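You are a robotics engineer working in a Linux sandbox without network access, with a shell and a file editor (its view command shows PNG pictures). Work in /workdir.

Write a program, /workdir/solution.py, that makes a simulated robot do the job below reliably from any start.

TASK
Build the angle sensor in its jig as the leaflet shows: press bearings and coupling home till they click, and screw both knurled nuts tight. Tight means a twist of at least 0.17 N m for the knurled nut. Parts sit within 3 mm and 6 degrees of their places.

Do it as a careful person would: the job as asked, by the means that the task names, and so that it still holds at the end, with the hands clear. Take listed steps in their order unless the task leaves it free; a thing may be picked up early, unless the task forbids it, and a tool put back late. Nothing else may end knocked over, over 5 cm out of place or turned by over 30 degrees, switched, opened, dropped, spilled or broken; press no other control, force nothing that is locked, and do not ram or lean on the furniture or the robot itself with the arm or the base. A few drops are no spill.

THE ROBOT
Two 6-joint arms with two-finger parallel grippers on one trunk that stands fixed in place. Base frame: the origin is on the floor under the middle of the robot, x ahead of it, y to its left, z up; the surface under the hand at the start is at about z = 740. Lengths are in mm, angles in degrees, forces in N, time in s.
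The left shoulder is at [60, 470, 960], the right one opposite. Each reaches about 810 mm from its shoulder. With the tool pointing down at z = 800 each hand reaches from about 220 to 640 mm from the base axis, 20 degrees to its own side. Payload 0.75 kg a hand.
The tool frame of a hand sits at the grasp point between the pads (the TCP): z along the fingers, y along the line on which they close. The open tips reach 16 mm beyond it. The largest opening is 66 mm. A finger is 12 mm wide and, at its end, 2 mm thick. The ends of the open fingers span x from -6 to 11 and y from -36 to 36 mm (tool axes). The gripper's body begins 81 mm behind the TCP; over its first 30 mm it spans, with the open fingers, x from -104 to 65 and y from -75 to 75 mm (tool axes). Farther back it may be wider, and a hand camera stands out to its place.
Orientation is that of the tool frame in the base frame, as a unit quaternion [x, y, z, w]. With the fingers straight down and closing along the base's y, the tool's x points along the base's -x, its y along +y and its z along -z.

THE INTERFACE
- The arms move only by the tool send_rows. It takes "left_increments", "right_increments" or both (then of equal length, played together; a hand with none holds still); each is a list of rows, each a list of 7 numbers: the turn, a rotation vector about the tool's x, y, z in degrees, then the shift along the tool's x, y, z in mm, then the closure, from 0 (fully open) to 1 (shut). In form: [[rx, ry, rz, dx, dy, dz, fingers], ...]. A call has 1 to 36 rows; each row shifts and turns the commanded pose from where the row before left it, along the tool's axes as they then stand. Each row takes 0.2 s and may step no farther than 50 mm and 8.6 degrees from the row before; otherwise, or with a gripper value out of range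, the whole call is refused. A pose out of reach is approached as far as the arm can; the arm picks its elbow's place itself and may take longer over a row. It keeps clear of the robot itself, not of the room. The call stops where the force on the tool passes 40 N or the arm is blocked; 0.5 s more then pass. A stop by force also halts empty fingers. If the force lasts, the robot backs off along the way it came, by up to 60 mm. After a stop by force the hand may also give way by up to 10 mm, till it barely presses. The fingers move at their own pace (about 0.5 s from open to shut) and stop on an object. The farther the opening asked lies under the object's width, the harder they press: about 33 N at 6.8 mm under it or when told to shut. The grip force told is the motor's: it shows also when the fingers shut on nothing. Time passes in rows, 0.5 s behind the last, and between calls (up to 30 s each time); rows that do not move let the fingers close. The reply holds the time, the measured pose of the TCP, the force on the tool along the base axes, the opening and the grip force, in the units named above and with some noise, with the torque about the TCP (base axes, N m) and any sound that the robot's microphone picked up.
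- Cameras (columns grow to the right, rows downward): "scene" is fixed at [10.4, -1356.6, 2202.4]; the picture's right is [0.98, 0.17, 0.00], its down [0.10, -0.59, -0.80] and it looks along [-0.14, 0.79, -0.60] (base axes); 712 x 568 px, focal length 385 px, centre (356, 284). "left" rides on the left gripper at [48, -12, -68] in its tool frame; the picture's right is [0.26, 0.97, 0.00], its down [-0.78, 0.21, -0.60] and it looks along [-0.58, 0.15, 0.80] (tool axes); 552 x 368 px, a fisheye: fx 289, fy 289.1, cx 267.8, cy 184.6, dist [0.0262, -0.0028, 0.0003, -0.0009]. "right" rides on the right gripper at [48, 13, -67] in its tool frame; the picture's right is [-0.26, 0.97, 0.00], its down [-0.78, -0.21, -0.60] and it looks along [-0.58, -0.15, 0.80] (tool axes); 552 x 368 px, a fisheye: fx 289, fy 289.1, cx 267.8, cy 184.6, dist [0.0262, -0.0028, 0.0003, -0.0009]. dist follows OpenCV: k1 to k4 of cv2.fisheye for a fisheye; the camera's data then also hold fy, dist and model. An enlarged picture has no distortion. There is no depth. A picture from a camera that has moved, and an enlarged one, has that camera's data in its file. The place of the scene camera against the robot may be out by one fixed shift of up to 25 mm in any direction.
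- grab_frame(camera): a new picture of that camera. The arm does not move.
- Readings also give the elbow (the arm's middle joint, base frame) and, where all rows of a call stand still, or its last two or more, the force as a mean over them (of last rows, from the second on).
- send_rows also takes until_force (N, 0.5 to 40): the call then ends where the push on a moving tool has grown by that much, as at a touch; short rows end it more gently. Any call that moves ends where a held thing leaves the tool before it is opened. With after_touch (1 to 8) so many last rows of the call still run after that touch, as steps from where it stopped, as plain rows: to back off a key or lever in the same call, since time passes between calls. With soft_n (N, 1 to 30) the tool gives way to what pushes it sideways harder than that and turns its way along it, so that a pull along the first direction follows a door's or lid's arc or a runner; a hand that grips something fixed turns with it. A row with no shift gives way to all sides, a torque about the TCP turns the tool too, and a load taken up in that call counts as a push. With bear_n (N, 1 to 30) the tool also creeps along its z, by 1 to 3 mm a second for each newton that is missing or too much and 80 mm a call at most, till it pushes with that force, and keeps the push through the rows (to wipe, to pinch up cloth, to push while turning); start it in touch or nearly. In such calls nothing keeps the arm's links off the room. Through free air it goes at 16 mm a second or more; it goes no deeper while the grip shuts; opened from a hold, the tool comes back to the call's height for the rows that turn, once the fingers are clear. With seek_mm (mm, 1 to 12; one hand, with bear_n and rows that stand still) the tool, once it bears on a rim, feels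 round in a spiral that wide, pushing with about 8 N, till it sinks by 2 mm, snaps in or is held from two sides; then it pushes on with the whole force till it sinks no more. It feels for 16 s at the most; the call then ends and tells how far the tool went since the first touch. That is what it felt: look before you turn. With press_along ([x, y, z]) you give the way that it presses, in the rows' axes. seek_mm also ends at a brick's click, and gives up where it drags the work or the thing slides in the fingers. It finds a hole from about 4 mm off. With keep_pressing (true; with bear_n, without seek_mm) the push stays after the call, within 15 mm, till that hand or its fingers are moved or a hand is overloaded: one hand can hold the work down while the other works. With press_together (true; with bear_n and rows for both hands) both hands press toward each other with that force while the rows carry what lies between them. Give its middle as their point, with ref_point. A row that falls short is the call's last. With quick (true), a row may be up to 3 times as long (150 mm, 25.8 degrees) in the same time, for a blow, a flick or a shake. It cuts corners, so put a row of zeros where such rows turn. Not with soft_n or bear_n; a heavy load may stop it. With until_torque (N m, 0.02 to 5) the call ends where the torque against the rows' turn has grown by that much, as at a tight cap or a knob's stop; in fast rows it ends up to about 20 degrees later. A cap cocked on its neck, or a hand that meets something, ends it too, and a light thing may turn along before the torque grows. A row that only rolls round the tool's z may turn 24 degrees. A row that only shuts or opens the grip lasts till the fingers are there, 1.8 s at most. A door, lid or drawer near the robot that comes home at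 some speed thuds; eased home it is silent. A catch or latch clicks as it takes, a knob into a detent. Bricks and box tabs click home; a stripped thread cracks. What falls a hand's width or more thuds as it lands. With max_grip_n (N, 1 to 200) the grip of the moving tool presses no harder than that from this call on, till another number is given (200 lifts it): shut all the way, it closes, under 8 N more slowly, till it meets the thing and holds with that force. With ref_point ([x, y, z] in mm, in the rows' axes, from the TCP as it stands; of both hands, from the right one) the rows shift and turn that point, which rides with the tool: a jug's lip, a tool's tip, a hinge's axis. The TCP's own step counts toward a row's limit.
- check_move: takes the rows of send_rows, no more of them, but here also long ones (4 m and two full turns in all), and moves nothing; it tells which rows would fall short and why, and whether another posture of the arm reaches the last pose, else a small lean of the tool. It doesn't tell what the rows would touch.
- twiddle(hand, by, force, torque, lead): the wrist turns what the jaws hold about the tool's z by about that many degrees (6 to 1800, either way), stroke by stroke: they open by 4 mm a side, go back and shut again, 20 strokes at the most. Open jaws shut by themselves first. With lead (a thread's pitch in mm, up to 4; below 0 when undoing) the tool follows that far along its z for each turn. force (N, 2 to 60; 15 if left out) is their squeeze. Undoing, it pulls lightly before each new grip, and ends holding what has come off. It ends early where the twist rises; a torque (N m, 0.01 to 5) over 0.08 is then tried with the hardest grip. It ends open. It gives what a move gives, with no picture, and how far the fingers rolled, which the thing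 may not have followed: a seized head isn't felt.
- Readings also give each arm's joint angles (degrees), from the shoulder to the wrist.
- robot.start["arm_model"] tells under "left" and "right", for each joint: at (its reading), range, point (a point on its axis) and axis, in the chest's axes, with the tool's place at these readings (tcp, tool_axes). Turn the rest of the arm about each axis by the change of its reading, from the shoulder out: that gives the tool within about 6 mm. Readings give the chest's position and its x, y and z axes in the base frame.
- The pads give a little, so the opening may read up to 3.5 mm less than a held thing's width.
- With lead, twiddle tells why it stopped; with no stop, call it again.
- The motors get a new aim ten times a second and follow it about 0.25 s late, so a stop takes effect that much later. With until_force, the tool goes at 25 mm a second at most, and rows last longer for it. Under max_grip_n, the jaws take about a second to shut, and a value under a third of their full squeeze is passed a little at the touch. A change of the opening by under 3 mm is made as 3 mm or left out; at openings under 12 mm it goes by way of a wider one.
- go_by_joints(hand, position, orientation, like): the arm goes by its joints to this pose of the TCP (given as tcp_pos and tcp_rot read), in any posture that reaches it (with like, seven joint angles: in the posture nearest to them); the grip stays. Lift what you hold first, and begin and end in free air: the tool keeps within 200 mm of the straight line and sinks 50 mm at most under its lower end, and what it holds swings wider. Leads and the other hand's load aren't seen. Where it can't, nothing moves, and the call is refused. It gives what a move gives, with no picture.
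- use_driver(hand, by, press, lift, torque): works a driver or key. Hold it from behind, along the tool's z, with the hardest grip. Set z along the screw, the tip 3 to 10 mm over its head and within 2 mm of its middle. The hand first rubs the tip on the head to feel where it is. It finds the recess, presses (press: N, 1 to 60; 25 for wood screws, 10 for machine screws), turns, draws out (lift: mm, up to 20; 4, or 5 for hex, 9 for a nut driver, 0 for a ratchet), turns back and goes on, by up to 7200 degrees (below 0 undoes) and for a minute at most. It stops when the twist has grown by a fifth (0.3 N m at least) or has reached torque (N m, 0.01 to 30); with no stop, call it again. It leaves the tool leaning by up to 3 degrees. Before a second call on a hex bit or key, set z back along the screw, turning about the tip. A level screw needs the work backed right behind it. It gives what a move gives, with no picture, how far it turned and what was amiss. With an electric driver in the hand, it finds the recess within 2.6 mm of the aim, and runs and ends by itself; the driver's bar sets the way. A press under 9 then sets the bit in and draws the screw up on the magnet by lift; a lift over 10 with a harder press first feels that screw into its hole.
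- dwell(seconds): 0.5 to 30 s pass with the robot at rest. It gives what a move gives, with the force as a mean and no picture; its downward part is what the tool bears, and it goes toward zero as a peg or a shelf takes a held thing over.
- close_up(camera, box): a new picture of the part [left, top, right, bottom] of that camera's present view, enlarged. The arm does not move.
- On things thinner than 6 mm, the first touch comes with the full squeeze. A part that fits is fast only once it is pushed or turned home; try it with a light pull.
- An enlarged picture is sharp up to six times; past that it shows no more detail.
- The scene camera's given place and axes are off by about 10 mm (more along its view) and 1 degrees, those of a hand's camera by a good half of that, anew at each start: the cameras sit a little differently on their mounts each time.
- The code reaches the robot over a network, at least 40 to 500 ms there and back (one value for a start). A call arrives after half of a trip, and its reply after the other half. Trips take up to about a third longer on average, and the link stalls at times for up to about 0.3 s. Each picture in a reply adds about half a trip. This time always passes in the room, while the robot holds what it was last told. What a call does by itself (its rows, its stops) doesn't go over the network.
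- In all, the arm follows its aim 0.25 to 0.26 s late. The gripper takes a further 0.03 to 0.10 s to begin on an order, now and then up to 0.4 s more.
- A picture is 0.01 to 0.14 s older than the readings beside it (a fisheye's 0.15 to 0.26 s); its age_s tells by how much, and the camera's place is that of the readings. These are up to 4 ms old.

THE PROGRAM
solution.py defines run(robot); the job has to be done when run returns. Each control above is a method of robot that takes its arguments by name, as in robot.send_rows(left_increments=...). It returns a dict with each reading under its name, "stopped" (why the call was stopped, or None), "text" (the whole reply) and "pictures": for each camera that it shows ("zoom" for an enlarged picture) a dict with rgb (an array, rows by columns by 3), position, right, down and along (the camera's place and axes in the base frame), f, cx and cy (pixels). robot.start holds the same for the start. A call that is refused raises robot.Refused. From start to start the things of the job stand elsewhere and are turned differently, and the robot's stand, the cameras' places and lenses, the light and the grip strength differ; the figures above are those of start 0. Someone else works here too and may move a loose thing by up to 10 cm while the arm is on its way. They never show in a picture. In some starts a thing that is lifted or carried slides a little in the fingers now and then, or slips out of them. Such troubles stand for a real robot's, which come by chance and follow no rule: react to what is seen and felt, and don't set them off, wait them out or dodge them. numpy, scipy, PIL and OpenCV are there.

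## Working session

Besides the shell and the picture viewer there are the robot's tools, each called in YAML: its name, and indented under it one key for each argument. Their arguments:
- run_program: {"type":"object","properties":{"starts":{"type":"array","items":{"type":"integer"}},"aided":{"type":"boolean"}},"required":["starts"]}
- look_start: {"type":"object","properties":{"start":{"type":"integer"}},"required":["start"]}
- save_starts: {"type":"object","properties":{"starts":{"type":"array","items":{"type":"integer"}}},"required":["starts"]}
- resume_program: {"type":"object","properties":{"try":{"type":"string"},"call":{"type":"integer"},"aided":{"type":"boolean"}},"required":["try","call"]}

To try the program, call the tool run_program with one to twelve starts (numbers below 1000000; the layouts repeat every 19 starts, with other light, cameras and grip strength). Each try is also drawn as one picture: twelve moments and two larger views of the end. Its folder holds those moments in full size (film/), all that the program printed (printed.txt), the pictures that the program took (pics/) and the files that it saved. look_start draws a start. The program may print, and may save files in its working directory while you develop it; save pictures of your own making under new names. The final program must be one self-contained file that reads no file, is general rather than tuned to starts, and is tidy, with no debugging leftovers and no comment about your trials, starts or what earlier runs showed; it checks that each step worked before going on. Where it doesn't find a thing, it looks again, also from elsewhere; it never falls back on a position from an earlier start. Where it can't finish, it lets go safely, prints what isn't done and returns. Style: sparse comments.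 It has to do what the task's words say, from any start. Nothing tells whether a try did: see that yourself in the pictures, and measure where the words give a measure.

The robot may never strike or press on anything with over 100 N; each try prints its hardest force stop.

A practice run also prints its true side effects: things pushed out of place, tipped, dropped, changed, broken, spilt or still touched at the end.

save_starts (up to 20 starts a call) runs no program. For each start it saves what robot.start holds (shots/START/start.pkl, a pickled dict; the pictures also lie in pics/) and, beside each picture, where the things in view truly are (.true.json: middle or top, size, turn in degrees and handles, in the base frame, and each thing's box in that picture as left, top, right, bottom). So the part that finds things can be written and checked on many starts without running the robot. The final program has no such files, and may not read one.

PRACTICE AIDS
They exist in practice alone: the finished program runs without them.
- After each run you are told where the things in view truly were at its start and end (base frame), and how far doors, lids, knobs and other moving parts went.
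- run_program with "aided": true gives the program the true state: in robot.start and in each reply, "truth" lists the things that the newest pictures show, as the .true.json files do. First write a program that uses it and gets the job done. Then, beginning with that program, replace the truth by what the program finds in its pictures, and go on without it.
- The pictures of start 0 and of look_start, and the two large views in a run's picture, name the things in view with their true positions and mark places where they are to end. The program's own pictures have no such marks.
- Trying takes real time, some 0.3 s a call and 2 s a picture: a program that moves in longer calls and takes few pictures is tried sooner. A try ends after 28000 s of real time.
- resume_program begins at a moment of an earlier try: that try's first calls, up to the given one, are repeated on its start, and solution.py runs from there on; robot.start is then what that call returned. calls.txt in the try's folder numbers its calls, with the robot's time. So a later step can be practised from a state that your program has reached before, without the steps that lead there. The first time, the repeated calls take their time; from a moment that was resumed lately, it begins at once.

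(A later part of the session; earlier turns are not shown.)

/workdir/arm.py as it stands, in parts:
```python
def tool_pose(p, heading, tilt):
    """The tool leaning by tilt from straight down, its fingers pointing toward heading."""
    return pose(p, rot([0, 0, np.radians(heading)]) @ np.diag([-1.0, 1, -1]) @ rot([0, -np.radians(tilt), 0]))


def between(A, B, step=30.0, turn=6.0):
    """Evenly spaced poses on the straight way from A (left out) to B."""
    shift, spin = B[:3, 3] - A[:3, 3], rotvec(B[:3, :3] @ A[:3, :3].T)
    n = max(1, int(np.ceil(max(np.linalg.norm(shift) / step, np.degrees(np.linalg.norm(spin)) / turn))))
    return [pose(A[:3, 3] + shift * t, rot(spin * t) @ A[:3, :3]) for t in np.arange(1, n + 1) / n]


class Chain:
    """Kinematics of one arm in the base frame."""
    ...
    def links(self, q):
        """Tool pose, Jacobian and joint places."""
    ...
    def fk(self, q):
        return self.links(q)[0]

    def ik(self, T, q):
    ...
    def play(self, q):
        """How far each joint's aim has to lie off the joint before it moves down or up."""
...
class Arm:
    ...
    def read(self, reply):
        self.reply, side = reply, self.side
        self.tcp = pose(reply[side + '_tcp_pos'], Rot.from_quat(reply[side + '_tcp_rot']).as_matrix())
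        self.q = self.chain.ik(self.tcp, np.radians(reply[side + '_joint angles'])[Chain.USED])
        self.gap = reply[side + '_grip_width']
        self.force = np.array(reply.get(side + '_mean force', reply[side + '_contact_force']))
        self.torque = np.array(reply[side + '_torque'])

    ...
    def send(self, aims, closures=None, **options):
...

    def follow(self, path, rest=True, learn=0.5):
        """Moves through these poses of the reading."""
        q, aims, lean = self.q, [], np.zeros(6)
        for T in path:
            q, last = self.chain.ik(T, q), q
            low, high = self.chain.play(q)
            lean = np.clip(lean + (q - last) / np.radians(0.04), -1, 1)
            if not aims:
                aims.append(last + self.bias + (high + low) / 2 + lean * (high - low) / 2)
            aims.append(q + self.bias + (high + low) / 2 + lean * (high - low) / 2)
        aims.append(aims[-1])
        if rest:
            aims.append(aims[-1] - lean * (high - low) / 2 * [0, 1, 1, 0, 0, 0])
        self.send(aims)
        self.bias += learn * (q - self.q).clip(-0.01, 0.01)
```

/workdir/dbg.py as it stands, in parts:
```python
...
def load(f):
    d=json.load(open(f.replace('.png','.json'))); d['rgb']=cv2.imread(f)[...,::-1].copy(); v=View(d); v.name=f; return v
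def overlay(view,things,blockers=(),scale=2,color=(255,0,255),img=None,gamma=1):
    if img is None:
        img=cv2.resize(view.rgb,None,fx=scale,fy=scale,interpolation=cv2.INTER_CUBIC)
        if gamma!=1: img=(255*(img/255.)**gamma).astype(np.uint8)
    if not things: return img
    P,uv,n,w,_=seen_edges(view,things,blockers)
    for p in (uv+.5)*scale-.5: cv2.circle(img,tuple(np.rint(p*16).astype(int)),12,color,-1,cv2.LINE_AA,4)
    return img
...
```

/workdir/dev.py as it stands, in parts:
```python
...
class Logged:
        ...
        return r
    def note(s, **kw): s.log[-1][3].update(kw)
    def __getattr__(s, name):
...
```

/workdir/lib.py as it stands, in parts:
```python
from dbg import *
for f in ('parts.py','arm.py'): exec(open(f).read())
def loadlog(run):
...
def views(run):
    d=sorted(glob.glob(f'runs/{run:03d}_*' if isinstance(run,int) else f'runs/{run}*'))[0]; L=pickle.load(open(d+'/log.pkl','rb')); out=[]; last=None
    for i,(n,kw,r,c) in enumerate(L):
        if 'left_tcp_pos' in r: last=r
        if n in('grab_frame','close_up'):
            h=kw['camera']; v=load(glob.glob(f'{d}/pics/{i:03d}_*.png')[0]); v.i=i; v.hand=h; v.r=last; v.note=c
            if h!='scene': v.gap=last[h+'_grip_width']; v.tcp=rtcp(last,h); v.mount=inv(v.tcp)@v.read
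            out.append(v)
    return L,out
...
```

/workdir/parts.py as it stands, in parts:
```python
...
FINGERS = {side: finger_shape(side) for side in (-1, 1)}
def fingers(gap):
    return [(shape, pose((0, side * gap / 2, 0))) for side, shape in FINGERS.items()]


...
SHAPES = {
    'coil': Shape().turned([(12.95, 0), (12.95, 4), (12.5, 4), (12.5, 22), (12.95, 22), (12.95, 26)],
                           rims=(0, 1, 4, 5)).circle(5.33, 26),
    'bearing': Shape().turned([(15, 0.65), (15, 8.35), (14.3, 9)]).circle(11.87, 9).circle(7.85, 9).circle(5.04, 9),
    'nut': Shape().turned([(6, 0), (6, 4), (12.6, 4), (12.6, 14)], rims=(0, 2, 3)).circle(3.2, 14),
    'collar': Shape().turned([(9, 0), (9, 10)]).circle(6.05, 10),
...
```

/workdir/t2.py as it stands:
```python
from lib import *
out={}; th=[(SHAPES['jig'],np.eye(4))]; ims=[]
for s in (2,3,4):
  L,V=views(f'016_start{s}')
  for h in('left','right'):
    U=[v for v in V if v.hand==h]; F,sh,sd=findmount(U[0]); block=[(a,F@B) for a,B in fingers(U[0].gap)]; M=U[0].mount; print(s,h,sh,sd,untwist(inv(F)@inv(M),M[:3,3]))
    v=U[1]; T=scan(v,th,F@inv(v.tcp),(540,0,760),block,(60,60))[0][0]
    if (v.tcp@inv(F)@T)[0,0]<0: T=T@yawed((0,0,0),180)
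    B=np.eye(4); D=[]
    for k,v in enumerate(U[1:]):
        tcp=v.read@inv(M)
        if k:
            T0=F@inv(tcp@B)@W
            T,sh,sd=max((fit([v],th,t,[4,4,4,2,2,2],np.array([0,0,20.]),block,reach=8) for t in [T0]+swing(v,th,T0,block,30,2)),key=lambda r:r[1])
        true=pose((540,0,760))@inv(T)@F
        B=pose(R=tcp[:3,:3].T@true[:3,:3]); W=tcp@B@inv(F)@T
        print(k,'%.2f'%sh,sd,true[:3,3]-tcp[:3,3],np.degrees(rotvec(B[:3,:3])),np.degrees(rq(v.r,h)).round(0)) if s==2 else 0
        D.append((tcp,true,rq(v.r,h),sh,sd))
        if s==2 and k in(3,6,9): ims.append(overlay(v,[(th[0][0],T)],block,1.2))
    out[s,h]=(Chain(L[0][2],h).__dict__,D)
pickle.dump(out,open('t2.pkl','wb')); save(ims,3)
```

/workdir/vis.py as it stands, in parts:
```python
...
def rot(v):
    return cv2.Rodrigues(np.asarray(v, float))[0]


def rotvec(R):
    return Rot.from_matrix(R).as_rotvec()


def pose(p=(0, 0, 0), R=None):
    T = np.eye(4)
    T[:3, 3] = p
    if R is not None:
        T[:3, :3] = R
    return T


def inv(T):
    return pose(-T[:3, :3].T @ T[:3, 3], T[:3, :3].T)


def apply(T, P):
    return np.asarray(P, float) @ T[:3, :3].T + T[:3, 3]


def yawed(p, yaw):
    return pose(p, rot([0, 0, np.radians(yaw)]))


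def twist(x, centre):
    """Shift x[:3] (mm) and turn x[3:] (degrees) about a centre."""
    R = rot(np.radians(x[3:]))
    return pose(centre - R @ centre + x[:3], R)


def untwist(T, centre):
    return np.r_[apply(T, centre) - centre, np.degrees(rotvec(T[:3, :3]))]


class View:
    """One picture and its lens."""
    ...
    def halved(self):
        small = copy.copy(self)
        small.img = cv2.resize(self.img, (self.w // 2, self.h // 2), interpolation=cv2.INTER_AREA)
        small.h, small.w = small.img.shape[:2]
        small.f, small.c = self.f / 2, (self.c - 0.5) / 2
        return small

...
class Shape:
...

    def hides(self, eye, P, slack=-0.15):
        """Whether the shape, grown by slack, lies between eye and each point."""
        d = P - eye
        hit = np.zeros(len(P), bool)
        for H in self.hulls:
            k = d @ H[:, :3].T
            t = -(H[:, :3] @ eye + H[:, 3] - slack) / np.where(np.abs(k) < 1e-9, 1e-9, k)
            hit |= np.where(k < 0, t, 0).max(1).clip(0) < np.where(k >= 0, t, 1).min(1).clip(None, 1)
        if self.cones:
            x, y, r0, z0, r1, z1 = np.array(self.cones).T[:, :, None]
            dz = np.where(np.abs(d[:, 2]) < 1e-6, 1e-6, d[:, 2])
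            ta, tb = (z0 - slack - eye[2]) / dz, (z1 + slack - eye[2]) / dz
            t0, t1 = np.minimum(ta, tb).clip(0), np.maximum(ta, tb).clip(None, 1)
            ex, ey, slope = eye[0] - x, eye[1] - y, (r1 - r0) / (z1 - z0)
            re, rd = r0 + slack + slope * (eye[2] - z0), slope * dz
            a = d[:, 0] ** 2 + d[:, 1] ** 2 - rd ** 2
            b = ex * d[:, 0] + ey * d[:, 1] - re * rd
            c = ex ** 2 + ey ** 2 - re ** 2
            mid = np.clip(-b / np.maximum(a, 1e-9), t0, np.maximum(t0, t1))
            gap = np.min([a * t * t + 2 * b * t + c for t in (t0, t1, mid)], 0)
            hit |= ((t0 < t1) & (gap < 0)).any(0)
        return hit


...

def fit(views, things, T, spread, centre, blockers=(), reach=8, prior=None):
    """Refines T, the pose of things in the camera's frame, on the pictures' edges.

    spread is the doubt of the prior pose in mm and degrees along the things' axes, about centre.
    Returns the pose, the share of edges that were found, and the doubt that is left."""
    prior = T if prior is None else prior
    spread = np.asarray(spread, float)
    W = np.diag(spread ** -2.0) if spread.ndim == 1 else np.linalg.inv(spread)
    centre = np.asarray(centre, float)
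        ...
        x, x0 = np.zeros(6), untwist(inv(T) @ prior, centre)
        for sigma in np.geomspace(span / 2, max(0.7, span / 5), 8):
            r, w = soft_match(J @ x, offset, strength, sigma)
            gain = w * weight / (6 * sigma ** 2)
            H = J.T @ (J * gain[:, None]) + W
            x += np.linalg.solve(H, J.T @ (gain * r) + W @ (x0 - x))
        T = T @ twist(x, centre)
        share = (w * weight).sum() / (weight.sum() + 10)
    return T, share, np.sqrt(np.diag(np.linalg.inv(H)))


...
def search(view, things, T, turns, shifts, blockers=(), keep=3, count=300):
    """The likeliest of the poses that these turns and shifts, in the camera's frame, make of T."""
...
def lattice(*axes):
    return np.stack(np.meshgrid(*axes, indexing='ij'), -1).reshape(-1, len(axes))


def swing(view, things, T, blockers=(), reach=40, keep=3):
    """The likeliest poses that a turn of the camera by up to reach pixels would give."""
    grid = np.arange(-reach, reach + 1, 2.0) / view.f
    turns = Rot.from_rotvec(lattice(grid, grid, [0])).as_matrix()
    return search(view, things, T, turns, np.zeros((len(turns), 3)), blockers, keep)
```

```bash
cd /workdir && python3 - <<'E'
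s=open('lib.py').read()
s=s.replace("out=[]; last=None\n","out=[]; last=None\n    files=sorted((f for f in glob.glob(d+'/pics/*.png') if '/000_' not in f),key=lambda f:int(f.split('/')[-1].split('_')[0]))\n").replace("load(glob.glob(f'{d}/pics/{i:03d}_*.png')[0])","load(files[len(out)])")
open('lib.py','w').write(s)
E
time python3 t2.py
```

```text
2 left 0.6918226290463049 [0.2  0.39 0.28 0.21 0.19 0.15] [-4.85  3.32 -1.25 -0.33  0.15  0.41]
0 0.69 [0.2  0.39 0.28 0.21 0.19 0.15] [-0.7  -3.56  2.51] [ 0.68 -0.92 -2.91] [44. 23. 80. -0. 62.  0.]
1 0.70 [0.21 0.28 0.31 0.15 0.12 0.18] [2.26 1.07 2.17] [-1.31 -1.05 -2.89] [ 36.  53.  55.  44.  47. -70.]
2 0.64 [0.13 0.13 0.21 0.11 0.13 0.09] [ 1.27 -0.24  2.62] [-0.45 -1.49 -3.14] [ 39.  34.  80.  19.  36. -33.]
3 0.65 [0.18 0.08 0.19 0.1  0.14 0.14] [-2.49 -1.69  1.45] [ 1.25 -0.7  -3.01] [ 53.  42.  68. -22.  35.  35.]
4 0.63 [0.28 0.19 0.39 0.14 0.23 0.15] [-2.12 -1.57  1.71] [ 1.02 -0.91 -3.24] [ 44.  31.  86. -21.  26.  30.]
5 0.62 [0.15 0.11 0.19 0.1  0.14 0.15] [-1.98 -1.71  0.97] [ 1.04 -0.72 -2.95] [ 48.  48.  60. -20.  40.  33.]
6 0.62 [0.21 0.11 0.27 0.12 0.17 0.16] [-2.39 -2.73  0.01] [ 1.37 -0.12 -2.77] [ 52.  46.  56. -24.  57.  52.]
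7 0.67 [0.2  0.2  0.32 0.14 0.15 0.14] [ 0.35 -0.88  2.36] [-0.11 -1.51 -2.82] [ 43.  48.  54.  10.  47. -19.]
8 0.59 [0.79 2.04 1.44 0.73 0.45 0.79] [ 2.46  0.61 -0.57] [-1.05 -1.99 -2.76] [ 36.  54.  48.  39.  48. -60.]
9 0.65 [0.12 0.1  0.21 0.11 0.13 0.09] [-0.47 -1.87  1.38] [ 0.05 -1.68 -2.75] [ 44.  47.  52.   9.  61. -25.]
10 0.64 [0.11 0.07 0.14 0.08 0.11 0.1 ] [-2.03 -1.35  0.78] [ 0.85 -0.85 -2.83] [48. 51. 52. -7. 49. 14.]
11 0.61 [0.23 0.11 0.3  0.12 0.18 0.14] [-2.68 -2.07 -0.04] [ 1.54 -0.16 -2.86] [ 47.  41.  69. -31.  45.  57.]
12 0.60 [0.24 0.14 0.34 0.14 0.2  0.18] [-2.71 -2.33 -0.38] [ 1.42 -0.15 -2.77] [ 50.  43.  61. -28.  53.  55.]
13 0.64 [0.17 0.12 0.27 0.11 0.15 0.13] [-1.92 -1.74  0.7 ] [ 1.15 -0.68 -2.79] [ 47.  49.  54. -18.  49.  34.]
14 0.65 [0.34 0.74 0.73 0.23 0.21 0.25] [2.65 1.47 1.92] [-0.92 -1.3  -2.94] [ 33.  43.  65.  38.  45. -63.]
15 0.62 [0.31 0.15 0.34 0.15 0.14 0.14] [-4.48 -1.27 -0.92] [ 1.32  0.35 -3.13] [ 46.  41.  81. -63.  26.  81.]
16 0.66 [1.45 1.53 2.11 0.49 0.29 0.63] [-2.22 -1.37  0.3 ] [ 1.47 -0.14 -2.96] [ 52.  55.  43. -35.  50.  54.]
17 0.63 [0.5  0.81 1.01 0.28 0.24 0.3 ] [2.61 0.51 2.1 ] [-0.96 -1.23 -2.88] [ 36.  46.  60.  39.  49. -65.]
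18 0.66 [0.72 1.8  1.57 0.57 0.39 0.69] [1.34 0.57 3.34] [-0.81 -1.24 -2.73] [ 39.  56.  42.  35.  54. -58.]
19 0.62 [0.12 0.08 0.17 0.1  0.15 0.1 ] [-1.56 -1.99  0.79] [ 1.5  -0.96 -2.78] [ 44.  45.  61. -12.  54.  33.]
20 0.64 [0.17 0.11 0.25 0.12 0.16 0.13] [-1.08 -1.92  1.5 ] [ 0.73 -1.21 -2.86] [46. 44. 58. -4. 51.  9.]
2 right 0.6875895075923312 [0.19 0.36 0.24 0.18 0.18 0.14] [-5.42 -2.4   8.38 -0.17 -0.31  0.1 ]
0 0.69 [0.19 0.36 0.24 0.18 0.18 0.14] [ 0.2  -3.9   3.65] [-3.84  0.72  6.  ] [44. 23. 80. -0. 62.  0.]
1 0.61 [0.1  0.13 0.17 0.11 0.12 0.08] [ 6.02 -5.73  6.49] [-2.3  -2.51  6.72] [ 37.  40.  72.  23.  47. -50.]
2 0.68 [0.15 0.11 0.24 0.11 0.15 0.11] [ 3.72 -7.56  1.38] [-2.99  0.82  6.7 ] [44. 44. 58. -3. 49.  6.]
3 0.68 [0.18 0.09 0.26 0.11 0.16 0.13] [  2.   -10.09  -2.92] [-1.06  3.43  6.74] [ 48.  42.  66. -26.  51.  54.]
4 0.65 [0.21 0.3  0.42 0.18 0.15 0.15] [ 5.9  -6.18  6.75] [-2.45 -2.65  6.29] [ 38.  45.  58.  23.  52. -45.]
5 0.00 [4. 4. 4. 2. 2. 2.] [ 5.9  -6.18  6.75] [-2.45 -2.65  6.29] [ 44.  50.  55.  10.  31. -14.]
6 0.68 [0.12 0.06 0.12 0.08 0.11 0.09] [ 3.94 -8.79  0.15] [-2.15  1.85  7.14] [ 50.  44.  66. -13.  44.  26.]
7 0.65 [0.12 0.08 0.18 0.09 0.12 0.08] [ 1.38 -7.07 -0.93] [-2.64  2.64  6.24] [ 43.  48.  56. -12.  57.  33.]
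8 0.65 [0.2  0.13 0.22 0.11 0.15 0.17] [  4.21 -13.53  -5.15] [0.53 3.64 6.95] [ 54.  46.  64. -44.  48.  73.]
9 0.65 [0.18 0.1  0.24 0.11 0.15 0.14] [  3.3  -10.31  -3.1 ] [-1.07  3.35  6.59] [ 53.  48.  54. -28.  53.  52.]
10 0.21 [0.22 0.37 0.34 0.19 0.26 0.15] [ 8.2  -4.92  2.44] [2.18 1.65 6.25] [ 33.  35.  88.  59.  30. -83.]
11 0.19 [3.27 2.65 3.5  1.75 1.76 1.54] [ 8.28 -5.22  1.32] [1.88 1.96 6.51] [ 49.  44.  64. -38.  44.  60.]
12 0.70 [0.13 0.11 0.18 0.09 0.11 0.11] [  6.8  -12.15  -1.6 ] [-0.99  1.81  7.63] [ 47.  50.  59. -21.  33.  31.]
13 0.65 [0.19 0.1  0.24 0.11 0.16 0.14] [  6.41 -10.21   0.63] [-1.47  1.13  7.68] [ 48.  37.  74. -10.  32.  16.]
14 0.66 [0.41 0.43 0.51 0.15 0.13 0.2 ] [12.24 -7.95  9.88] [ 0.08 -3.11  7.09] [ 36.  39.  80.  60.  35. -84.]
15 0.69 [0.31 0.26 0.46 0.16 0.16 0.17] [ 7.34 -7.22  6.86] [-2.22 -1.9   6.98] [ 42.  45.  61.  24.  42. -39.]
16 0.69 [0.1  0.07 0.12 0.08 0.11 0.08] [ 1.77 -7.37  0.49] [-2.84  2.28  6.45] [ 49.  50.  53. -11.  57.  28.]
17 0.66 [0.26 0.11 0.28 0.11 0.16 0.13] [  5.31 -14.8   -4.14] [0.56 2.85 7.64] [ 50.  37.  81. -47.  36.  71.]
18 0.27 [0.68 1.02 0.74 0.25 0.4  0.52] [  3.56 -21.53  -4.2 ] [2.53 1.86 7.61] [ 37.  58.  46.  41.  46. -63.]
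19 0.16 [0.29 0.15 0.38 0.17 0.2  0.17] [  6.51 -27.7   -8.96] [-0.88  0.22  6.81] [ 46.  48.  57. -11.  47.  21.]
20 0.22 [0.76 1.76 1.18 0.3  0.41 0.45] [  6.43 -30.25  -6.18] [ 0.62 -1.38  7.4 ] [ 33.  42.  68.  46.  44. -72.]
3 left 0.6720090671586171 [0.18 0.36 0.24 0.19 0.17 0.13] [-9.74  3.04  3.18  0.52 -0.05  0.17]
3 right 0.7385127767704629 [0.2  0.37 0.27 0.19 0.19 0.15] [-3.54 -0.99 -0.09 -0.55 -0.36  0.39]
4 left 0.7261630069143539 [0.24 0.38 0.31 0.19 0.22 0.18] [ 5.24 -1.97 -2.37 -0.4  -0.24 -0.58]
4 right 0.7459515443096508 [0.19 0.33 0.26 0.19 0.18 0.13] [-6.23  4.05 -0.33 -0.61  0.68  0.3 ]
real	0m33.814s
user	0m30.985s
sys	0m1.304s
```

View /workdir/pics/a.png

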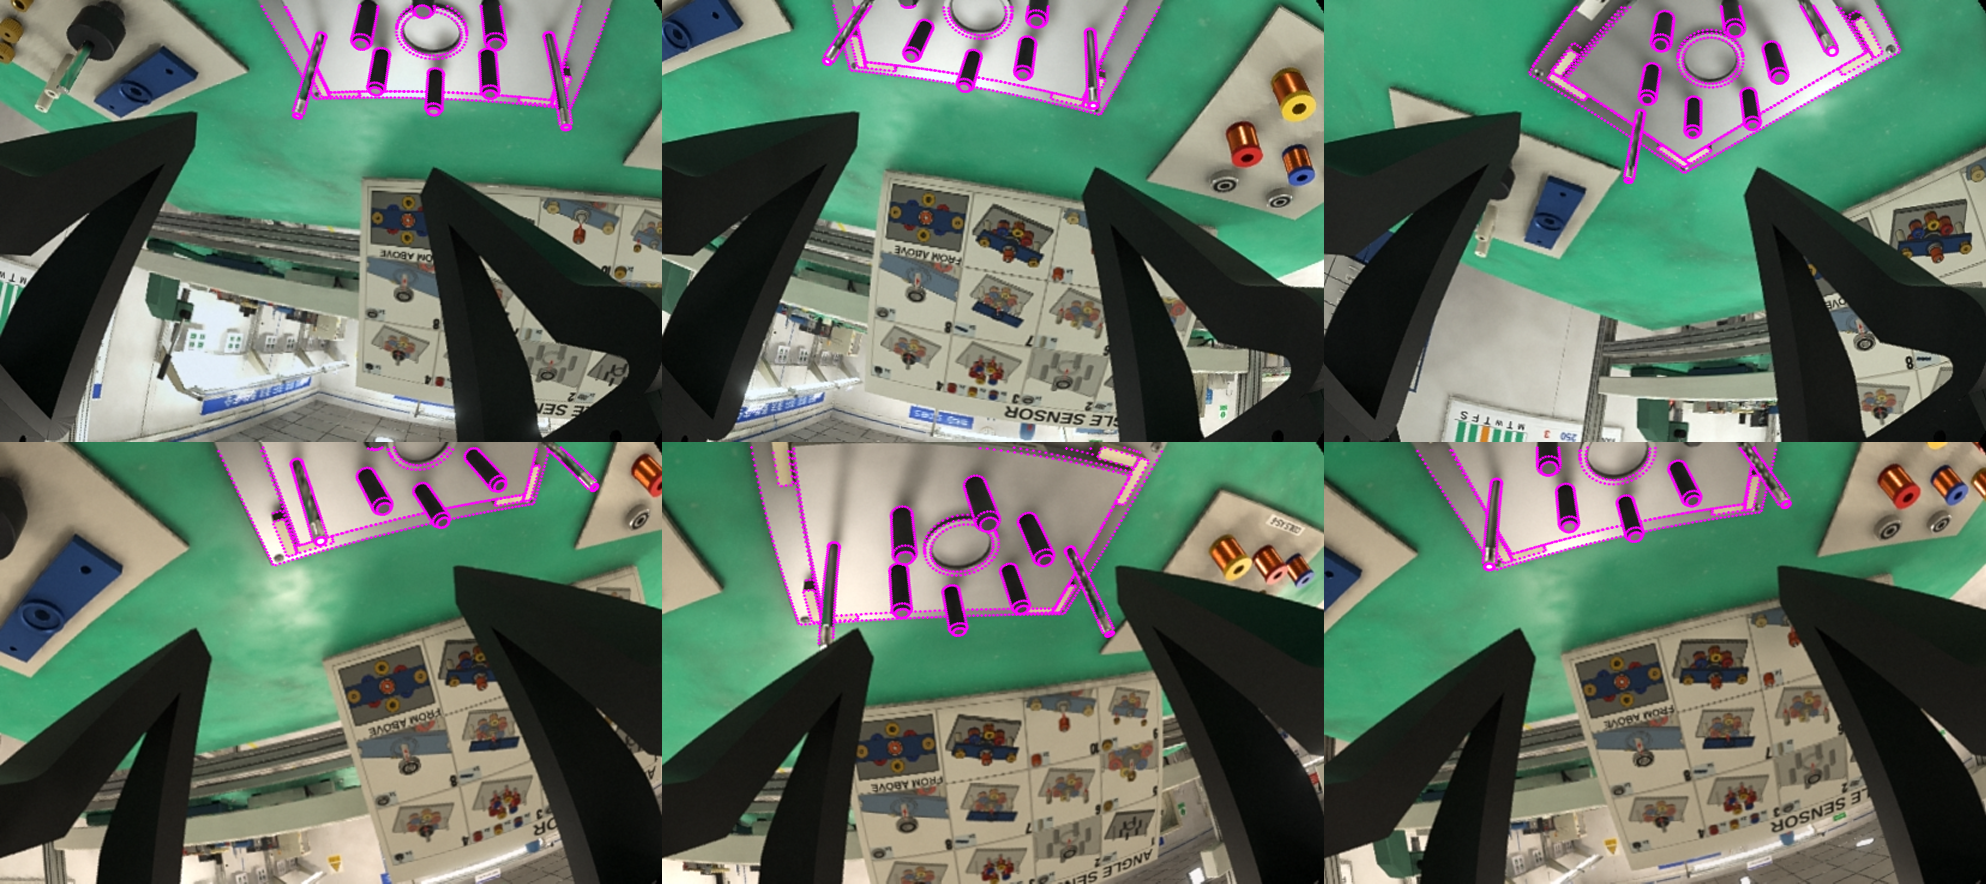

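```bash
cd /workdir && cat > t3.py <<'E'
from lib import *
from scipy.optimize import least_squares
out=pickle.load(open('t2.pkl','rb'))
for (s,h),(cd,D) in out.items():
    C=Chain.__new__(Chain); C.__dict__=cd; D=[d for d in D if d[3]>.5 and d[4].max()<.6]
    Q=[C.ik(d[0],d[2]) for d in D]
    def feats(q):
        T,J,P=C.links(q); A=J[3:].T
        # gravity torque of a unit mass at the hand, wrist and elbow
        g=lambda p,j:-np.cross(A[j],p-P[j])[2]/1000
        c=P[4]+.5*(T[:3,3]-P[4])
        return np.array([g(c,1)+.7*g(P[2],1),g(c,2),g(c,3),g(c,4)]),np.array([-np.cross(A[5],T[:3,0])[2]])
    G=[feats(q) for q in Q]
    def res(x,m):
        o=[]
        for d,q,(g,g6) in zip(D,Q,G):
            dq=x[:6]+m[0]*np.r_[0,g*x[6:10]*[1,1,10,10],g6*x[10]]
            T=twist(m[2]*x[17:23],np.array([540,0,760]))@C.fk(q+np.radians(dq))@twist(m[1]*x[11:17],np.zeros(3))
            o.append(untwist(inv(d[1])@T,np.zeros(3)))
        return np.r_[np.array(o).ravel()*4,x/np.r_[[3]*6,[3]*5,1,1,1,.5,.5,.5,5,5,5,1,1,1]]
    print(s,h,len(D))
    for m in ((0,0,0),(0,1,0),(1,1,0),(0,1,1),(1,1,1)):
        r=least_squares(res,np.zeros(23),args=(m,)); e=r.fun[:-23].reshape(-1,6)/4; x=r.x
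        print(' ',m,e.std(0),'dq',x[:6],*(['g',x[6:11]] if m[0] else []),*(['B',x[11:17]] if m[1] else []),*(['A',x[17:]] if m[2] else []))
E
python3 t3.py
```

```text
2 left 16
  (0, 0, 0) [0.86 0.35 0.42 0.17 0.14 0.12] dq [-0.07 -0.6   1.09  1.02 -1.54  2.19]
  (0, 1, 0) [0.43 0.38 0.26 0.34 0.16 0.1 ] dq [-0.05  0.05  0.28  1.02 -1.09  2.13] B [ 0.03  0.35 -2.86 -0.01 -0.46 -0.06]
  (1, 1, 0) [0.4  0.34 0.23 0.28 0.16 0.11] dq [-0.07 -0.66  0.01  1.06 -1.18  2.1 ] g [ 0.69  1.57 -0.06 -0.26 -0.29] B [ 0.15  0.3  -2.09 -0.06 -0.36 -0.06]
  (0, 1, 1) [0.3  0.13 0.19 0.16 0.14 0.09] dq [-0.12  0.52 -0.33  1.04 -1.47  1.95] B [ 0.13  0.37  0.04  0.06 -0.17 -0.05] A [-3.8   3.17  2.86  0.16  0.06  0.19]
  (1, 1, 1) [0.29 0.14 0.18 0.14 0.15 0.09] dq [-0.12  0.29 -0.45  1.04 -1.53  1.89] g [ 0.19  0.27 -0.17  0.15 -0.2 ] B [ 0.16  0.38 -0.11  0.03 -0.06 -0.05] A [-3.93  3.18  1.66  0.13  0.08  0.23]
2 right 15
  (0, 0, 0) [0.34 0.36 0.55 0.12 0.16 0.13] dq [-1.85 -0.4   0.24  4.77  0.62  2.09]
  (0, 1, 0) [0.22 0.29 0.47 0.07 0.21 0.11] dq [-1.82 -0.09 -0.25  4.64  0.91  2.13] B [ 0.63 -0.27 -0.95 -0.36  0.03  0.06]
  (1, 1, 0) [0.17 0.27 0.42 0.08 0.22 0.11] dq [-1.81 -0.55  0.61  4.63  0.94  2.15] g [ 0.6  -2.6   0.03 -0.1  -0.15] B [ 0.64 -0.29 -0.93 -0.37  0.04  0.06]
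  (0, 1, 1) [0.13 0.19 0.24 0.08 0.09 0.1 ] dq [-1.65 -0.2  -0.36  4.61  0.76  2.08] B [ 0.53 -0.09  0.22  0.15 -0.16  0.06] A [-1.54 -2.25 -1.46  0.13  0.7   0.07]
  (1, 1, 1) [0.11 0.17 0.22 0.08 0.1  0.07] dq [-1.65 -0.52  0.19  4.61  0.85  2.11] g [ 0.46 -1.54  0.12 -0.06 -0.09] B [ 0.44 -0.13 -0.16  0.15 -0.12  0.06] A [-0.82 -1.6  -0.99  0.24  0.55  0.09]
3 left 15
  (0, 0, 0) [0.24 0.33 0.38 0.13 0.11 0.07] dq [-0.73  0.48 -1.01  1.69  1.47 -2.96]
  (0, 1, 0) [0.24 0.26 0.29 0.09 0.17 0.08] dq [-0.63  0.4  -0.95  1.47  1.45 -2.67] B [0.13 0.61 0.55 0.48 0.11 0.07]
  (1, 1, 0) [0.19 0.27 0.25 0.12 0.17 0.08] dq [-0.63  0.34  0.12  1.47  1.39 -2.66] g [ 0.18 -3.56 -0.16  0.28  0.1 ] B [0.26 0.62 0.28 0.5  0.11 0.07]
  (0, 1, 1) [0.2  0.19 0.23 0.1  0.1  0.07] dq [-0.54  0.28 -0.83  1.46  1.38 -2.7 ] B [ 0.09  0.56  0.68  0.14 -0.02  0.08] A [-0.09  0.39 -0.65 -0.15  0.37 -0.04]
  (1, 1, 1) [0.18 0.18 0.21 0.11 0.11 0.07] dq [-0.54  0.2  -0.    1.47  1.29 -2.66] g [ 0.19 -2.83 -0.07  0.32  0.15] B [0.11 0.57 0.57 0.16 0.03 0.07] A [-0.14  0.53 -0.66 -0.14  0.32 -0.08]
3 right 16
  (0, 0, 0) [0.49 0.32 0.65 0.05 0.09 0.15] dq [-1.57 -0.68  0.85  4.58 -0.56 -2.95]
  (0, 1, 0) [0.22 0.21 0.5  0.16 0.15 0.09] dq [-1.5  -0.26  0.17  4.46 -0.16 -2.74] B [ 0.99 -0.74 -1.27 -0.06 -0.28 -0.08]
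  (1, 1, 0) [0.19 0.22 0.41 0.13 0.17 0.07] dq [-1.48 -1.03  1.65  4.41 -0.34 -2.7 ] g [ 0.9  -4.21  0.23  0.49  0.04] B [ 0.85 -0.85 -0.78 -0.07 -0.31 -0.08]
  (0, 1, 1) [0.14 0.2  0.37 0.07 0.1  0.07] dq [-1.42  0.04 -0.34  4.41 -0.32 -2.82] B [ 0.67 -0.52  0.2   0.19 -0.18 -0.08] A [-2.47 -2.77  0.76  0.11  0.33 -0.04]
  (1, 1, 1) [0.15 0.2  0.3  0.07 0.12 0.05] dq [-1.41 -0.49  0.7   4.39 -0.31 -2.77] g [ 0.67 -3.03  0.06  0.23  0.02] B [ 0.57 -0.63 -0.29  0.19 -0.09 -0.08] A [-1.71 -2.09  0.55  0.22  0.17 -0.02]
4 left 18
  (0, 0, 0) [0.51 0.37 0.41 0.08 0.11 0.13] dq [ 0.15  0.66 -1.02 -1.03  0.99  2.71]
  (0, 1, 0) [0.38 0.32 0.32 0.11 0.14 0.1 ] dq [ 0.26  0.5  -0.74 -1.14  0.81  2.8 ] B [-0.49  0.99  0.5   0.08  0.22 -0.08]
  (1, 1, 0) [0.33 0.34 0.32 0.08 0.14 0.07] dq [ 0.26  0.53 -0.1  -1.16  0.75  2.82] g [ 0.09 -2.3  -0.39  0.22  0.11] B [-0.19  0.96  0.15  0.09  0.28 -0.08]
  (0, 1, 1) [0.26 0.16 0.21 0.12 0.1  0.08] dq [ 0.32  0.03 -0.14 -1.15  0.84  2.78] B [-0.07  0.89  0.28 -0.16 -0.26 -0.08] A [ 1.32 -1.24 -1.25  0.02  0.46 -0.06]
  (1, 1, 1) [0.26 0.16 0.21 0.11 0.11 0.07] dq [ 0.32  0.02 -0.19 -1.14  0.77  2.76] g [ 0.01  0.35  0.17  0.16 -0.2 ] B [-0.18  0.88  0.54 -0.17 -0.32 -0.08] A [ 1.38 -1.31 -0.67 -0.    0.46 -0.05]
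4 right 17
  (0, 0, 0) [0.47 0.28 0.46 0.23 0.13 0.11] dq [-0.35 -0.35  0.36  1.56 -0.53 -2.68]
  (0, 1, 0) [0.43 0.29 0.39 0.26 0.15 0.11] dq [-0.28 -0.28  0.3   1.51 -0.5  -2.52] B [-0.2  -0.7  -0.43  0.06 -0.18 -0.07]
  (1, 1, 0) [0.36 0.29 0.3  0.24 0.16 0.1 ] dq [-0.27 -1.09  1.72  1.47 -0.59 -2.48] g [ 1.   -4.1   0.1   0.19 -0.19] B [-0.21 -0.8  -0.07  0.05 -0.18 -0.07]
  (0, 1, 1) [0.22 0.19 0.27 0.11 0.09 0.11] dq [-0.28  0.2  -0.44  1.39 -0.69 -2.9 ] B [-0.51 -0.61  1.37  0.1  -0.04 -0.08] A [-3.99 -2.9   1.14  0.11  0.42 -0.36]
  (1, 1, 1) [0.22 0.19 0.22 0.12 0.1  0.1 ] dq [-0.28 -0.2   0.23  1.39 -0.58 -2.85] g [ 0.55 -2.23 -0.15 -0.1  -0.07] B [-0.45 -0.66  0.69  0.09  0.13 -0.08] A [-3.43 -2.45  0.53  0.2   0.26 -0.33]
```

```bash
cd /workdir && python3 - <<'E'
s=open('vis.py').read()
s=s.replace("    return T, share, np.sqrt(np.diag(np.linalg.inv(H)))","    return T, share, np.linalg.inv(H)")
s=s.replace("""def twist(x, centre):
    \"\"\"Shift x[:3] (mm) and turn x[3:] (degrees) about a centre.\"\"\"
    R = rot(np.radians(x[3:]))
    return pose(centre - R @ centre + x[:3], R)


def untwist(T, centre):""","""def twist(x, centre=(0, 0, 0)):
    \"\"\"Shift x[:3] (mm) and turn x[3:] (degrees) about a centre.\"\"\"
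    R = rot(np.radians(x[3:]))
    return pose(centre - R @ centre + x[:3], R)


def untwist(T, centre=(0, 0, 0)):""")
s=s.replace("def fit(views, things, T, spread, centre, blockers=(), reach=8, prior=None):","def fit(views, things, T, spread, centre=(0, 0, 0), blockers=(), reach=8, prior=None):")
s=s.replace('''    def hides(self, eye''','''    def distance(self, P):
        """Rough distance of each point from the shape and all that lies under it."""
        gaps = [(P @ H[H[:, 2] > -0.5, :3].T + H[H[:, 2] > -0.5, 3]).max(1) for H in self.hulls]
        gaps += [np.maximum(np.hypot(P[:, 0] - x, P[:, 1] - y) - max(r0, r1), P[:, 2] - z1)
                 for x, y, r0, _, r1, z1 in self.cones]
        return np.min(gaps, 0)

    def hides(self, eye''')
open('vis.py','w').write(s)
s=open('arm.py').read()
s=s[:s.index("    def follow(self, path")]
s+='''    def follow(self, path, learn=0.5, closures=None, **options):
        """Moves through these joint angles."""
        aims, lean = [], np.zeros(6)
        for last, q in zip([self.q] + path, path):
            low, high = self.chain.play(q)
            lean = np.clip(lean + (q - last) / np.radians(0.04), -1, 1)
            lead = self.bias + (high + low) / 2 + lean * (high - low) / 2
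            aims += [q + lead] if aims else [last + lead, q + lead]
        self.send(aims + aims[-1:], closures and closures[:1] + closures + closures[-1:], **options)
        self.bias += learn * (path[-1] - self.q).clip(-0.01, 0.01)

    def relax(self):
        """The aim under which no joint pulls either way."""
        return self.q + self.bias + np.mean(self.chain.play(self.q), 0)
'''
open('arm.py','w').write(s)
E
cat > hand.py <<'E'
def hull_points(corners, spacing):
    """Points spread over the surface of a convex body."""
    corners, points = np.array(corners, float), []
    for a, b, c in corners[ConvexHull(corners).simplices]:
        n = int(max(np.linalg.norm(b - a), np.linalg.norm(c - a)) / spacing * 2) + 1
        points += [a + ((b - a) * i + (c - a) * j) / n for i in range(n + 1) for j in range(n + 1 - i)]
    points = np.r_[corners, points]
    return points[np.unique(np.rint(points / spacing), axis=0, return_index=True)[1]]


FINGER_POINTS = np.r_[
    hull_points([(x, y, z) for z, xs, ys in ((16, (-1.4, 8.5), (0, 2)), (-14, (-12, 17), (3, 15)))
                 for x in xs for y in ys], 2.2),
    hull_points([(x, y, z) for z, xs, ys in ((-14, (-12, 17), (3, 15)), (-48, (-28, 30), (6, 25)),
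                                             (-73, (-20, 20), (6, 30))) for x in xs for y in ys], 5)]
BODY_POINTS = np.r_[hull_points(lattice((-20, 18), (-75, 75), (-73, -100)), 9),
                    hull_points(lattice((18, 64), (-26, 26), (-56, -100)), 6)]


def hand_points(gap):
    finger = FINGER_POINTS + [0, gap / 2, 0]
    return np.r_[finger, finger * [1, -1, 1], BODY_POINTS]


def clearance(points, things):
    return min(shape.distance(apply(inv(T), points)).min() for shape, T in things)


class Hand(Arm):
    """An arm with its camera. It learns how its readings err from the fixtures that it sees."""
    DOUBT = [1.5, 0.7, 0.7, 3.5, 1.5, 3] + [0.7, 0.7, 0.7, 0.25, 0.25, 0.2]
    DRIFT = np.array([0.35, 0.35, 0.35, 0.15, 0.15, 0.15])
    PLACE = np.array([30, 30, 3, 0.4, 0.4, 10])

    def __init__(self, robot, side, tray):
        super().__init__(robot, side)
        self.tray, self.sign = tray, 1 if side == 'left' else -1
        self.slots, self.places = {tray: slice(18, 24), 'jig': slice(24, 30)}, {}
        self.x, self.cov = np.zeros(30), np.diag(np.r_[self.DOUBT, self.DRIFT, self.PLACE, self.PLACE] ** 2)
        self.mount = inv(self.tcp) @ View(robot.start['pictures'][side]).read
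        self.in_camera, self.last_look, self.load = inv(self.mount), self.tcp, None

    def tool_at(self, q, x=None):
        x = self.x if x is None else x
        return self.chain.fk(q + np.radians(x[:6])) @ twist(x[6:12] + x[12:18])

    @property
    def tool(self):
        return self.tool_at(self.q)

    def joints_for(self, T, seed=None):
        offset = np.radians(self.x[:6])
        seed = self.q if seed is None else seed
        return self.chain.ik(T @ inv(twist(self.x[6:12] + self.x[12:18])), seed + offset) - offset

    def posture(self, T):
        """Joint angles for a pose, elbow up and wrist bent down, and how comfortable they are (under 0: not)."""
        shoulder, wrist = self.chain.points[1], apply(T, (0, 0, -200))
        way = wrist - shoulder
        reach = np.linalg.norm(way)
        if reach > 600:
            return None, (585 - reach) / 2
        q = np.array([-self.sign * np.arctan2(way[1], way[0]), 0.4, 1.5, 0, 1, 0])
        for _ in range(6):
            _, J, P = self.chain.links(q)
            q[:3] += np.linalg.solve(np.cross(J[3:, :3].T, P[4] - P[:3]).T, wrist - P[4]).clip(-0.6, 0.6)
        F, J, P = self.chain.links(q)
        fore, across = (P[4] - P[3]) / np.linalg.norm(P[4] - P[3]), J[3:, 4]
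        bend = np.cross(fore, T[:3, 2])
        q[3] = np.arctan2(np.cross(across, bend) @ J[3:, 3], across @ bend)
        q[4] = np.arccos(fore @ T[:3, 2])
        F, J, _ = self.chain.links(q)
        q[5] = rotvec(T[:3, :3] @ F[:3, :3].T) @ J[3:, 5]
        q = self.joints_for(T, q)
        room = np.degrees(np.minimum(q - self.chain.range[:, 0], self.chain.range[:, 1] - q)).min() - 6
        return q, min((585 - reach) / 2, np.degrees(q[4]) - 18, room, 125 - abs(np.degrees(q[3])))

    def line(self, T, step=25.0, turn=6.0, start=None):
        path = [self.q if start is None else start]
        for U in between(self.tool_at(path[0]), T, step, turn):
            path.append(self.joints_for(U, path[-1]))
        return path[1:]

    def move(self, T, step=25.0, **options):
        self.follow(self.line(T, step), **options)

    def travel(self, T, height):
        """Rises to a height, swings over by the joints, and comes down to T."""
        here, over = self.tool, T.copy()
        here[2, 3], over[2, 3] = max(here[2, 3], height), max(T[2, 3], height)
        path = self.line(here)
        start, end = path[-1], self.joints_for(over, self.posture(T)[0])
        n = int(max(np.abs(end - start).max() / 0.1, np.linalg.norm((over - here)[:3, 3]) / 35)) + 1
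        for t in np.arange(1, n + 1) / n:
            q = start + t * (end - start)
            U = self.tool_at(q)
            U[2, 3] = max(U[2, 3], height)
            path.append(self.joints_for(U, q))
        self.follow(path + self.line(T, 20, start=end))

    def settle(self, T, across=0.6, along=1.0, tries=6, point=(0, 0, 0)):
        """Nudges a point of the tool to where T puts it."""
        for _ in range(tries):
            miss = apply(self.tool, point) - apply(T, point)
            if np.hypot(*miss[:2]) < across and abs(miss[2]) < along:
                return True
            self.move(T)
        return False

    def closure_for(self, gap):
        return float(np.clip((65.9 - gap) / 66.7, 0, 1))

    def grip(self, gap):
        self.send([self.relax()] * 4, [self.closure_for(gap)] * 4)

    def snap(self, box=None):
        reply = self.robot.close_up(camera=self.side, box=box) if box else self.robot.grab_frame(camera=self.side)
        view = View(next(iter(reply['pictures'].values())))
        view.q = self.q if box else self.chain.ik(view.read @ inv(self.mount), self.q)
        return view

    def blockers(self, load=True):
        own = fingers(self.gap) + ([self.load] if load and self.load else [])
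        return [(shape, self.in_camera @ T) for shape, T in own]

    def find_mount(self, view):
        """Finds where the camera truly sits, from the picture of the open fingers."""
        things, T = fingers(self.gap), inv(self.mount)
        shifts = lattice(np.arange(-14, 14.1, 0.8), np.arange(-14, 14.1, 0.8), np.arange(-21, 22, 3))
        guesses = search(view, things, T, np.tile(np.eye(3), (len(shifts), 1, 1)), shifts, count=150)
        fits = [fit([view], things, G, [8, 8, 8, 0.7, 0.7, 0.7], self.mount[:3, 3], reach=10, prior=T) for G in guesses]
        self.in_camera, share, _ = max(fits, key=lambda f: f[1])
        return share

    def world_in(self, view):
        return self.in_camera @ inv(self.tool_at(view.q))

    def place(self, name, x=None):
        return self.places[name] @ twist((self.x if x is None else x)[self.slots[name]])

    def scan(self, view, name, things, middle, span):
        """Searches a picture for a fixture that stands anywhere near middle."""
        T = self.world_in(view) @ pose(middle)
        grid = lattice(np.arange(-span[0], span[0] + 1, 7), np.arange(-span[1], span[1] + 1, 7), np.arange(-180, 180, 5))
        turns = T[:3, :3] @ Rot.from_euler('z', grid[:, 2:], degrees=True).as_matrix() @ T[:3, :3].T
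        shifts = apply(T, grid * [1, 1, 0]) - turns @ T[:3, 3]
        fits = [fit([view], things, G, [10, 10, 10, 3, 3, 5], blockers=self.blockers(), reach=10)
                for G in search(view.halved(), things, T, turns, shifts, keep=8, count=200)]
        T, share, _ = max(fits, key=lambda f: f[1])
        if share < 0.45:
            return False
        W, slot = inv(self.world_in(view)) @ T, self.slots[name]
        yaw = np.degrees(np.arctan2(W[1, 0], W[0, 0]))
        if name == 'jig' and abs(yaw) > 90:
            T, yaw = T @ yawed((0, 0, 0), 180), yaw + 180
        self.places[name] = yawed((W[0, 3], W[1, 3], middle[2]), yaw)
        self.x[slot], self.cov[slot], self.cov[:, slot] = 0, 0, 0
        self.cov[slot, slot] = np.diag(self.PLACE ** 2)
        return self.sight([view], name, things, T) > 0

    def sight(self, views, name, things, guess=None, hiding=()):
        """Corrects the arm's model and a fixture's place from pictures. Gives the share of edges found, or 0."""
        q, here = views[0].q, self.chain.fk(views[0].q)
        keep = np.ones(30)
        keep[12:18] = np.exp(-np.linalg.norm(untwist(inv(self.last_look) @ here) * [1, 1, 1, 3, 3, 3]) / 100 - 0.02)
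        self.x, self.cov, self.last_look = self.x * keep, self.cov * np.outer(keep, keep), here
        self.cov[12:18, 12:18] += np.diag(self.DRIFT ** 2 * (1 - keep[12:18] ** 2))

        def expect(x):
            return self.in_camera @ inv(self.tool_at(q, x)) @ self.place(name, x)

        prior = expect(self.x)
        J = np.array([untwist(inv(prior) @ expect(self.x + step)) * 100 for step in np.eye(30) / 100]).T
        S = J @ self.cov @ J.T
        blockers = self.blockers() + [(shape, prior @ B) for shape, B in hiding]
        guesses = [prior if guess is None else guess]
        if guess is None and np.trace(S[:3, :3]) > 4:
            guesses += swing(views[0], things, prior, blockers, 40, 3)
        T, share, left = max((fit(views, things, G, S, blockers=blockers, reach=6, prior=prior) for G in guesses),
                             key=lambda f: f[1])
        change = untwist(inv(prior) @ T)
        odd = change @ np.linalg.solve(S, change)
        print('  sight %s share %.2f odd %.1f' % (name, share, odd), change, np.sqrt(np.diag(left)))  # DEV
        self.robot.note(things=things, T=T, blockers=blockers)  # DEV
        if share < 0.4 or odd > 60:
            return 0
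        gain = self.cov @ J.T @ np.linalg.inv(S)
        self.x = self.x + gain @ change
        self.cov = self.cov - gain @ (S - left) @ gain.T
        return share
E
python3 - <<'E'
s=open('/workdir/dev.py').read()
s=s.replace("    def note(s, **kw): s.log[-1][3].update(kw)","""    def note(s, things=None, T=None, blockers=(), **kw):
        d = s.log[-1][3]; d.update(kw)
        if things is not None:
            names = {id(v): k for k, v in {**SHAPES, **FINGERS}.items()}
            d.setdefault('draw', []).append(([(names.get(id(a)), T @ B) for a, B in things], [(names.get(id(a)), B) for a, B in blockers]))""")
open('/workdir/dev.py','w').write(s)
s=open('/workdir/lib.py').read()
s=s.replace("('parts.py','arm.py')","('parts.py','arm.py','hand.py')")
s+='''
def drawn(v,scale=1,gamma=1):
    img=overlay(v,[],scale=scale,gamma=gamma); S={**SHAPES,**FINGERS}
    for (th,bl),c in zip(v.note.get('draw',[])[-3:],((255,0,255),(0,255,255),(255,255,0))):
        img=overlay(v,[(S[a],B) for a,B in th if a in S],[(S[a],B) for a,B in bl if a in S],scale,c,img)
    cv2.putText(img,str(v.i),(4,14),0,.5,(255,255,255)); return img
class Fake:
    def __init__(s,k=0): s.start=pickle.load(open(f'shots/{k}/start.pkl','rb'))
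    def note(s,**k): pass
'''
open('/workdir/lib.py','w').write(s)
E
cat > p1.py <<'E'
from lib import *
import time
R=Fake(); print(len(hand_points(20)))
for side in('left','right'):
    h=Hand(R,side,'coil tray'); t=time.time(); rng=np.random.default_rng(0); bad=0
    for i in range(200):
        T=tool_pose((rng.uniform(350,650),h.sign*rng.uniform(0,400),rng.uniform(760,850)),rng.uniform(-90,90),rng.uniform(0,50)); q,c=h.posture(T)
        if q is not None and (np.abs(h.tool_at(q)-T).max()>.01 or q[4]<-.01): bad+=1; print(T[:3,3],np.degrees(q),c)
    print(time.time()-t,bad)
    for p in ((370,320,775),(400,240,775),(430,200,775),(500,300,775)):
        for tilt in (25,35,45): print(p,tilt,[round(h.posture(tool_pose(np.array(p)*[1,h.sign,1],az*h.sign,tilt))[1]) for az in range(-120,91,15)])
E
python3 p1.py
```

```text
2354
0.3272514343261719 0
(370, 320, 775) 25 [30, 23, 16, 8, 0, -8, -15, -12, -4, 4, 12, 19, 26, 33, 26]
(370, 320, 775) 35 [27, 30, 22, 15, 8, -7, -44, -27, 5, 11, 18, 26, 30, 26, 20]
(370, 320, 775) 45 [21, 22, 19, 14, 5, -18, -47, -34, -5, 9, 17, 21, 22, 20, 17]
(400, 240, 775) 25 [31, 24, 16, 7, -1, -9, -11, -5, 3, 12, 21, 29, 30, 27, 24]
(400, 240, 775) 35 [28, 29, 20, 10, 2, -12, -38, -2, 6, 15, 25, 30, 26, 23, 19]
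(400, 240, 775) 45 [24, 28, 27, 19, 2, -30, -46, -13, 16, 23, 30, 26, 22, 17, 13]
(430, 200, 775) 25 [25, 28, 19, 10, 2, -5, -6, 0, 8, 17, 26, 26, 23, 20, 17]
(430, 200, 775) 35 [23, 27, 20, 10, -1, -10, -12, -2, 8, 18, 27, 23, 19, 15, 11]
(430, 200, 775) 45 [19, 24, 26, 16, 5, -31, -38, -1, 15, 24, 24, 20, 15, 10, 4]
(500, 300, 775) 25 [20, 23, 26, 20, 11, 3, -3, -4, 2, 10, 18, 27, 24, 21, 17]
(500, 300, 775) 35 [16, 21, 25, 21, 10, -1, -11, -13, -3, 8, 19, 26, 22, 17, 13]
(500, 300, 775) 45 [12, 17, 22, 26, 16, 8, -29, -37, 2, 14, 24, 23, 18, 13, 7]
0.34917497634887695 0
(370, 320, 775) 25 [30, 23, 16, 8, 0, -8, -15, -12, -4, 4, 12, 19, 26, 33, 26]
(370, 320, 775) 35 [27, 30, 22, 15, 8, -7, -44, -27, 5, 11, 18, 26, 30, 26, 20]
(370, 320, 775) 45 [21, 22, 19, 14, 5, -18, -47, -34, -5, 9, 17, 21, 22, 20, 17]
(400, 240, 775) 25 [31, 24, 16, 7, -1, -9, -11, -5, 3, 12, 21, 29, 30, 27, 24]
(400, 240, 775) 35 [28, 29, 20, 10, 2, -12, -38, -2, 6, 15, 25, 30, 26, 23, 19]
(400, 240, 775) 45 [24, 28, 27, 19, 2, -30, -46, -13, 16, 23, 30, 26, 22, 17, 13]
(430, 200, 775) 25 [25, 28, 19, 10, 2, -5, -6, 0, 8, 17, 26, 26, 23, 20, 17]
(430, 200, 775) 35 [23, 27, 20, 10, -1, -10, -12, -2, 8, 18, 27, 23, 19, 15, 11]
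(430, 200, 775) 45 [19, 24, 26, 16, 5, -31, -38, -1, 15, 24, 24, 20, 15, 10, 4]
(500, 300, 775) 25 [20, 23, 26, 20, 11, 3, -3, -4, 2, 10, 18, 27, 24, 21, 17]
(500, 300, 775) 35 [16, 21, 25, 21, 10, -1, -11, -13, -3, 8, 19, 26, 22, 17, 13]
(500, 300, 775) 45 [12, 17, 22, 26, 16, 8, -29, -37, 2, 14, 24, 23, 18, 13, 7]
```

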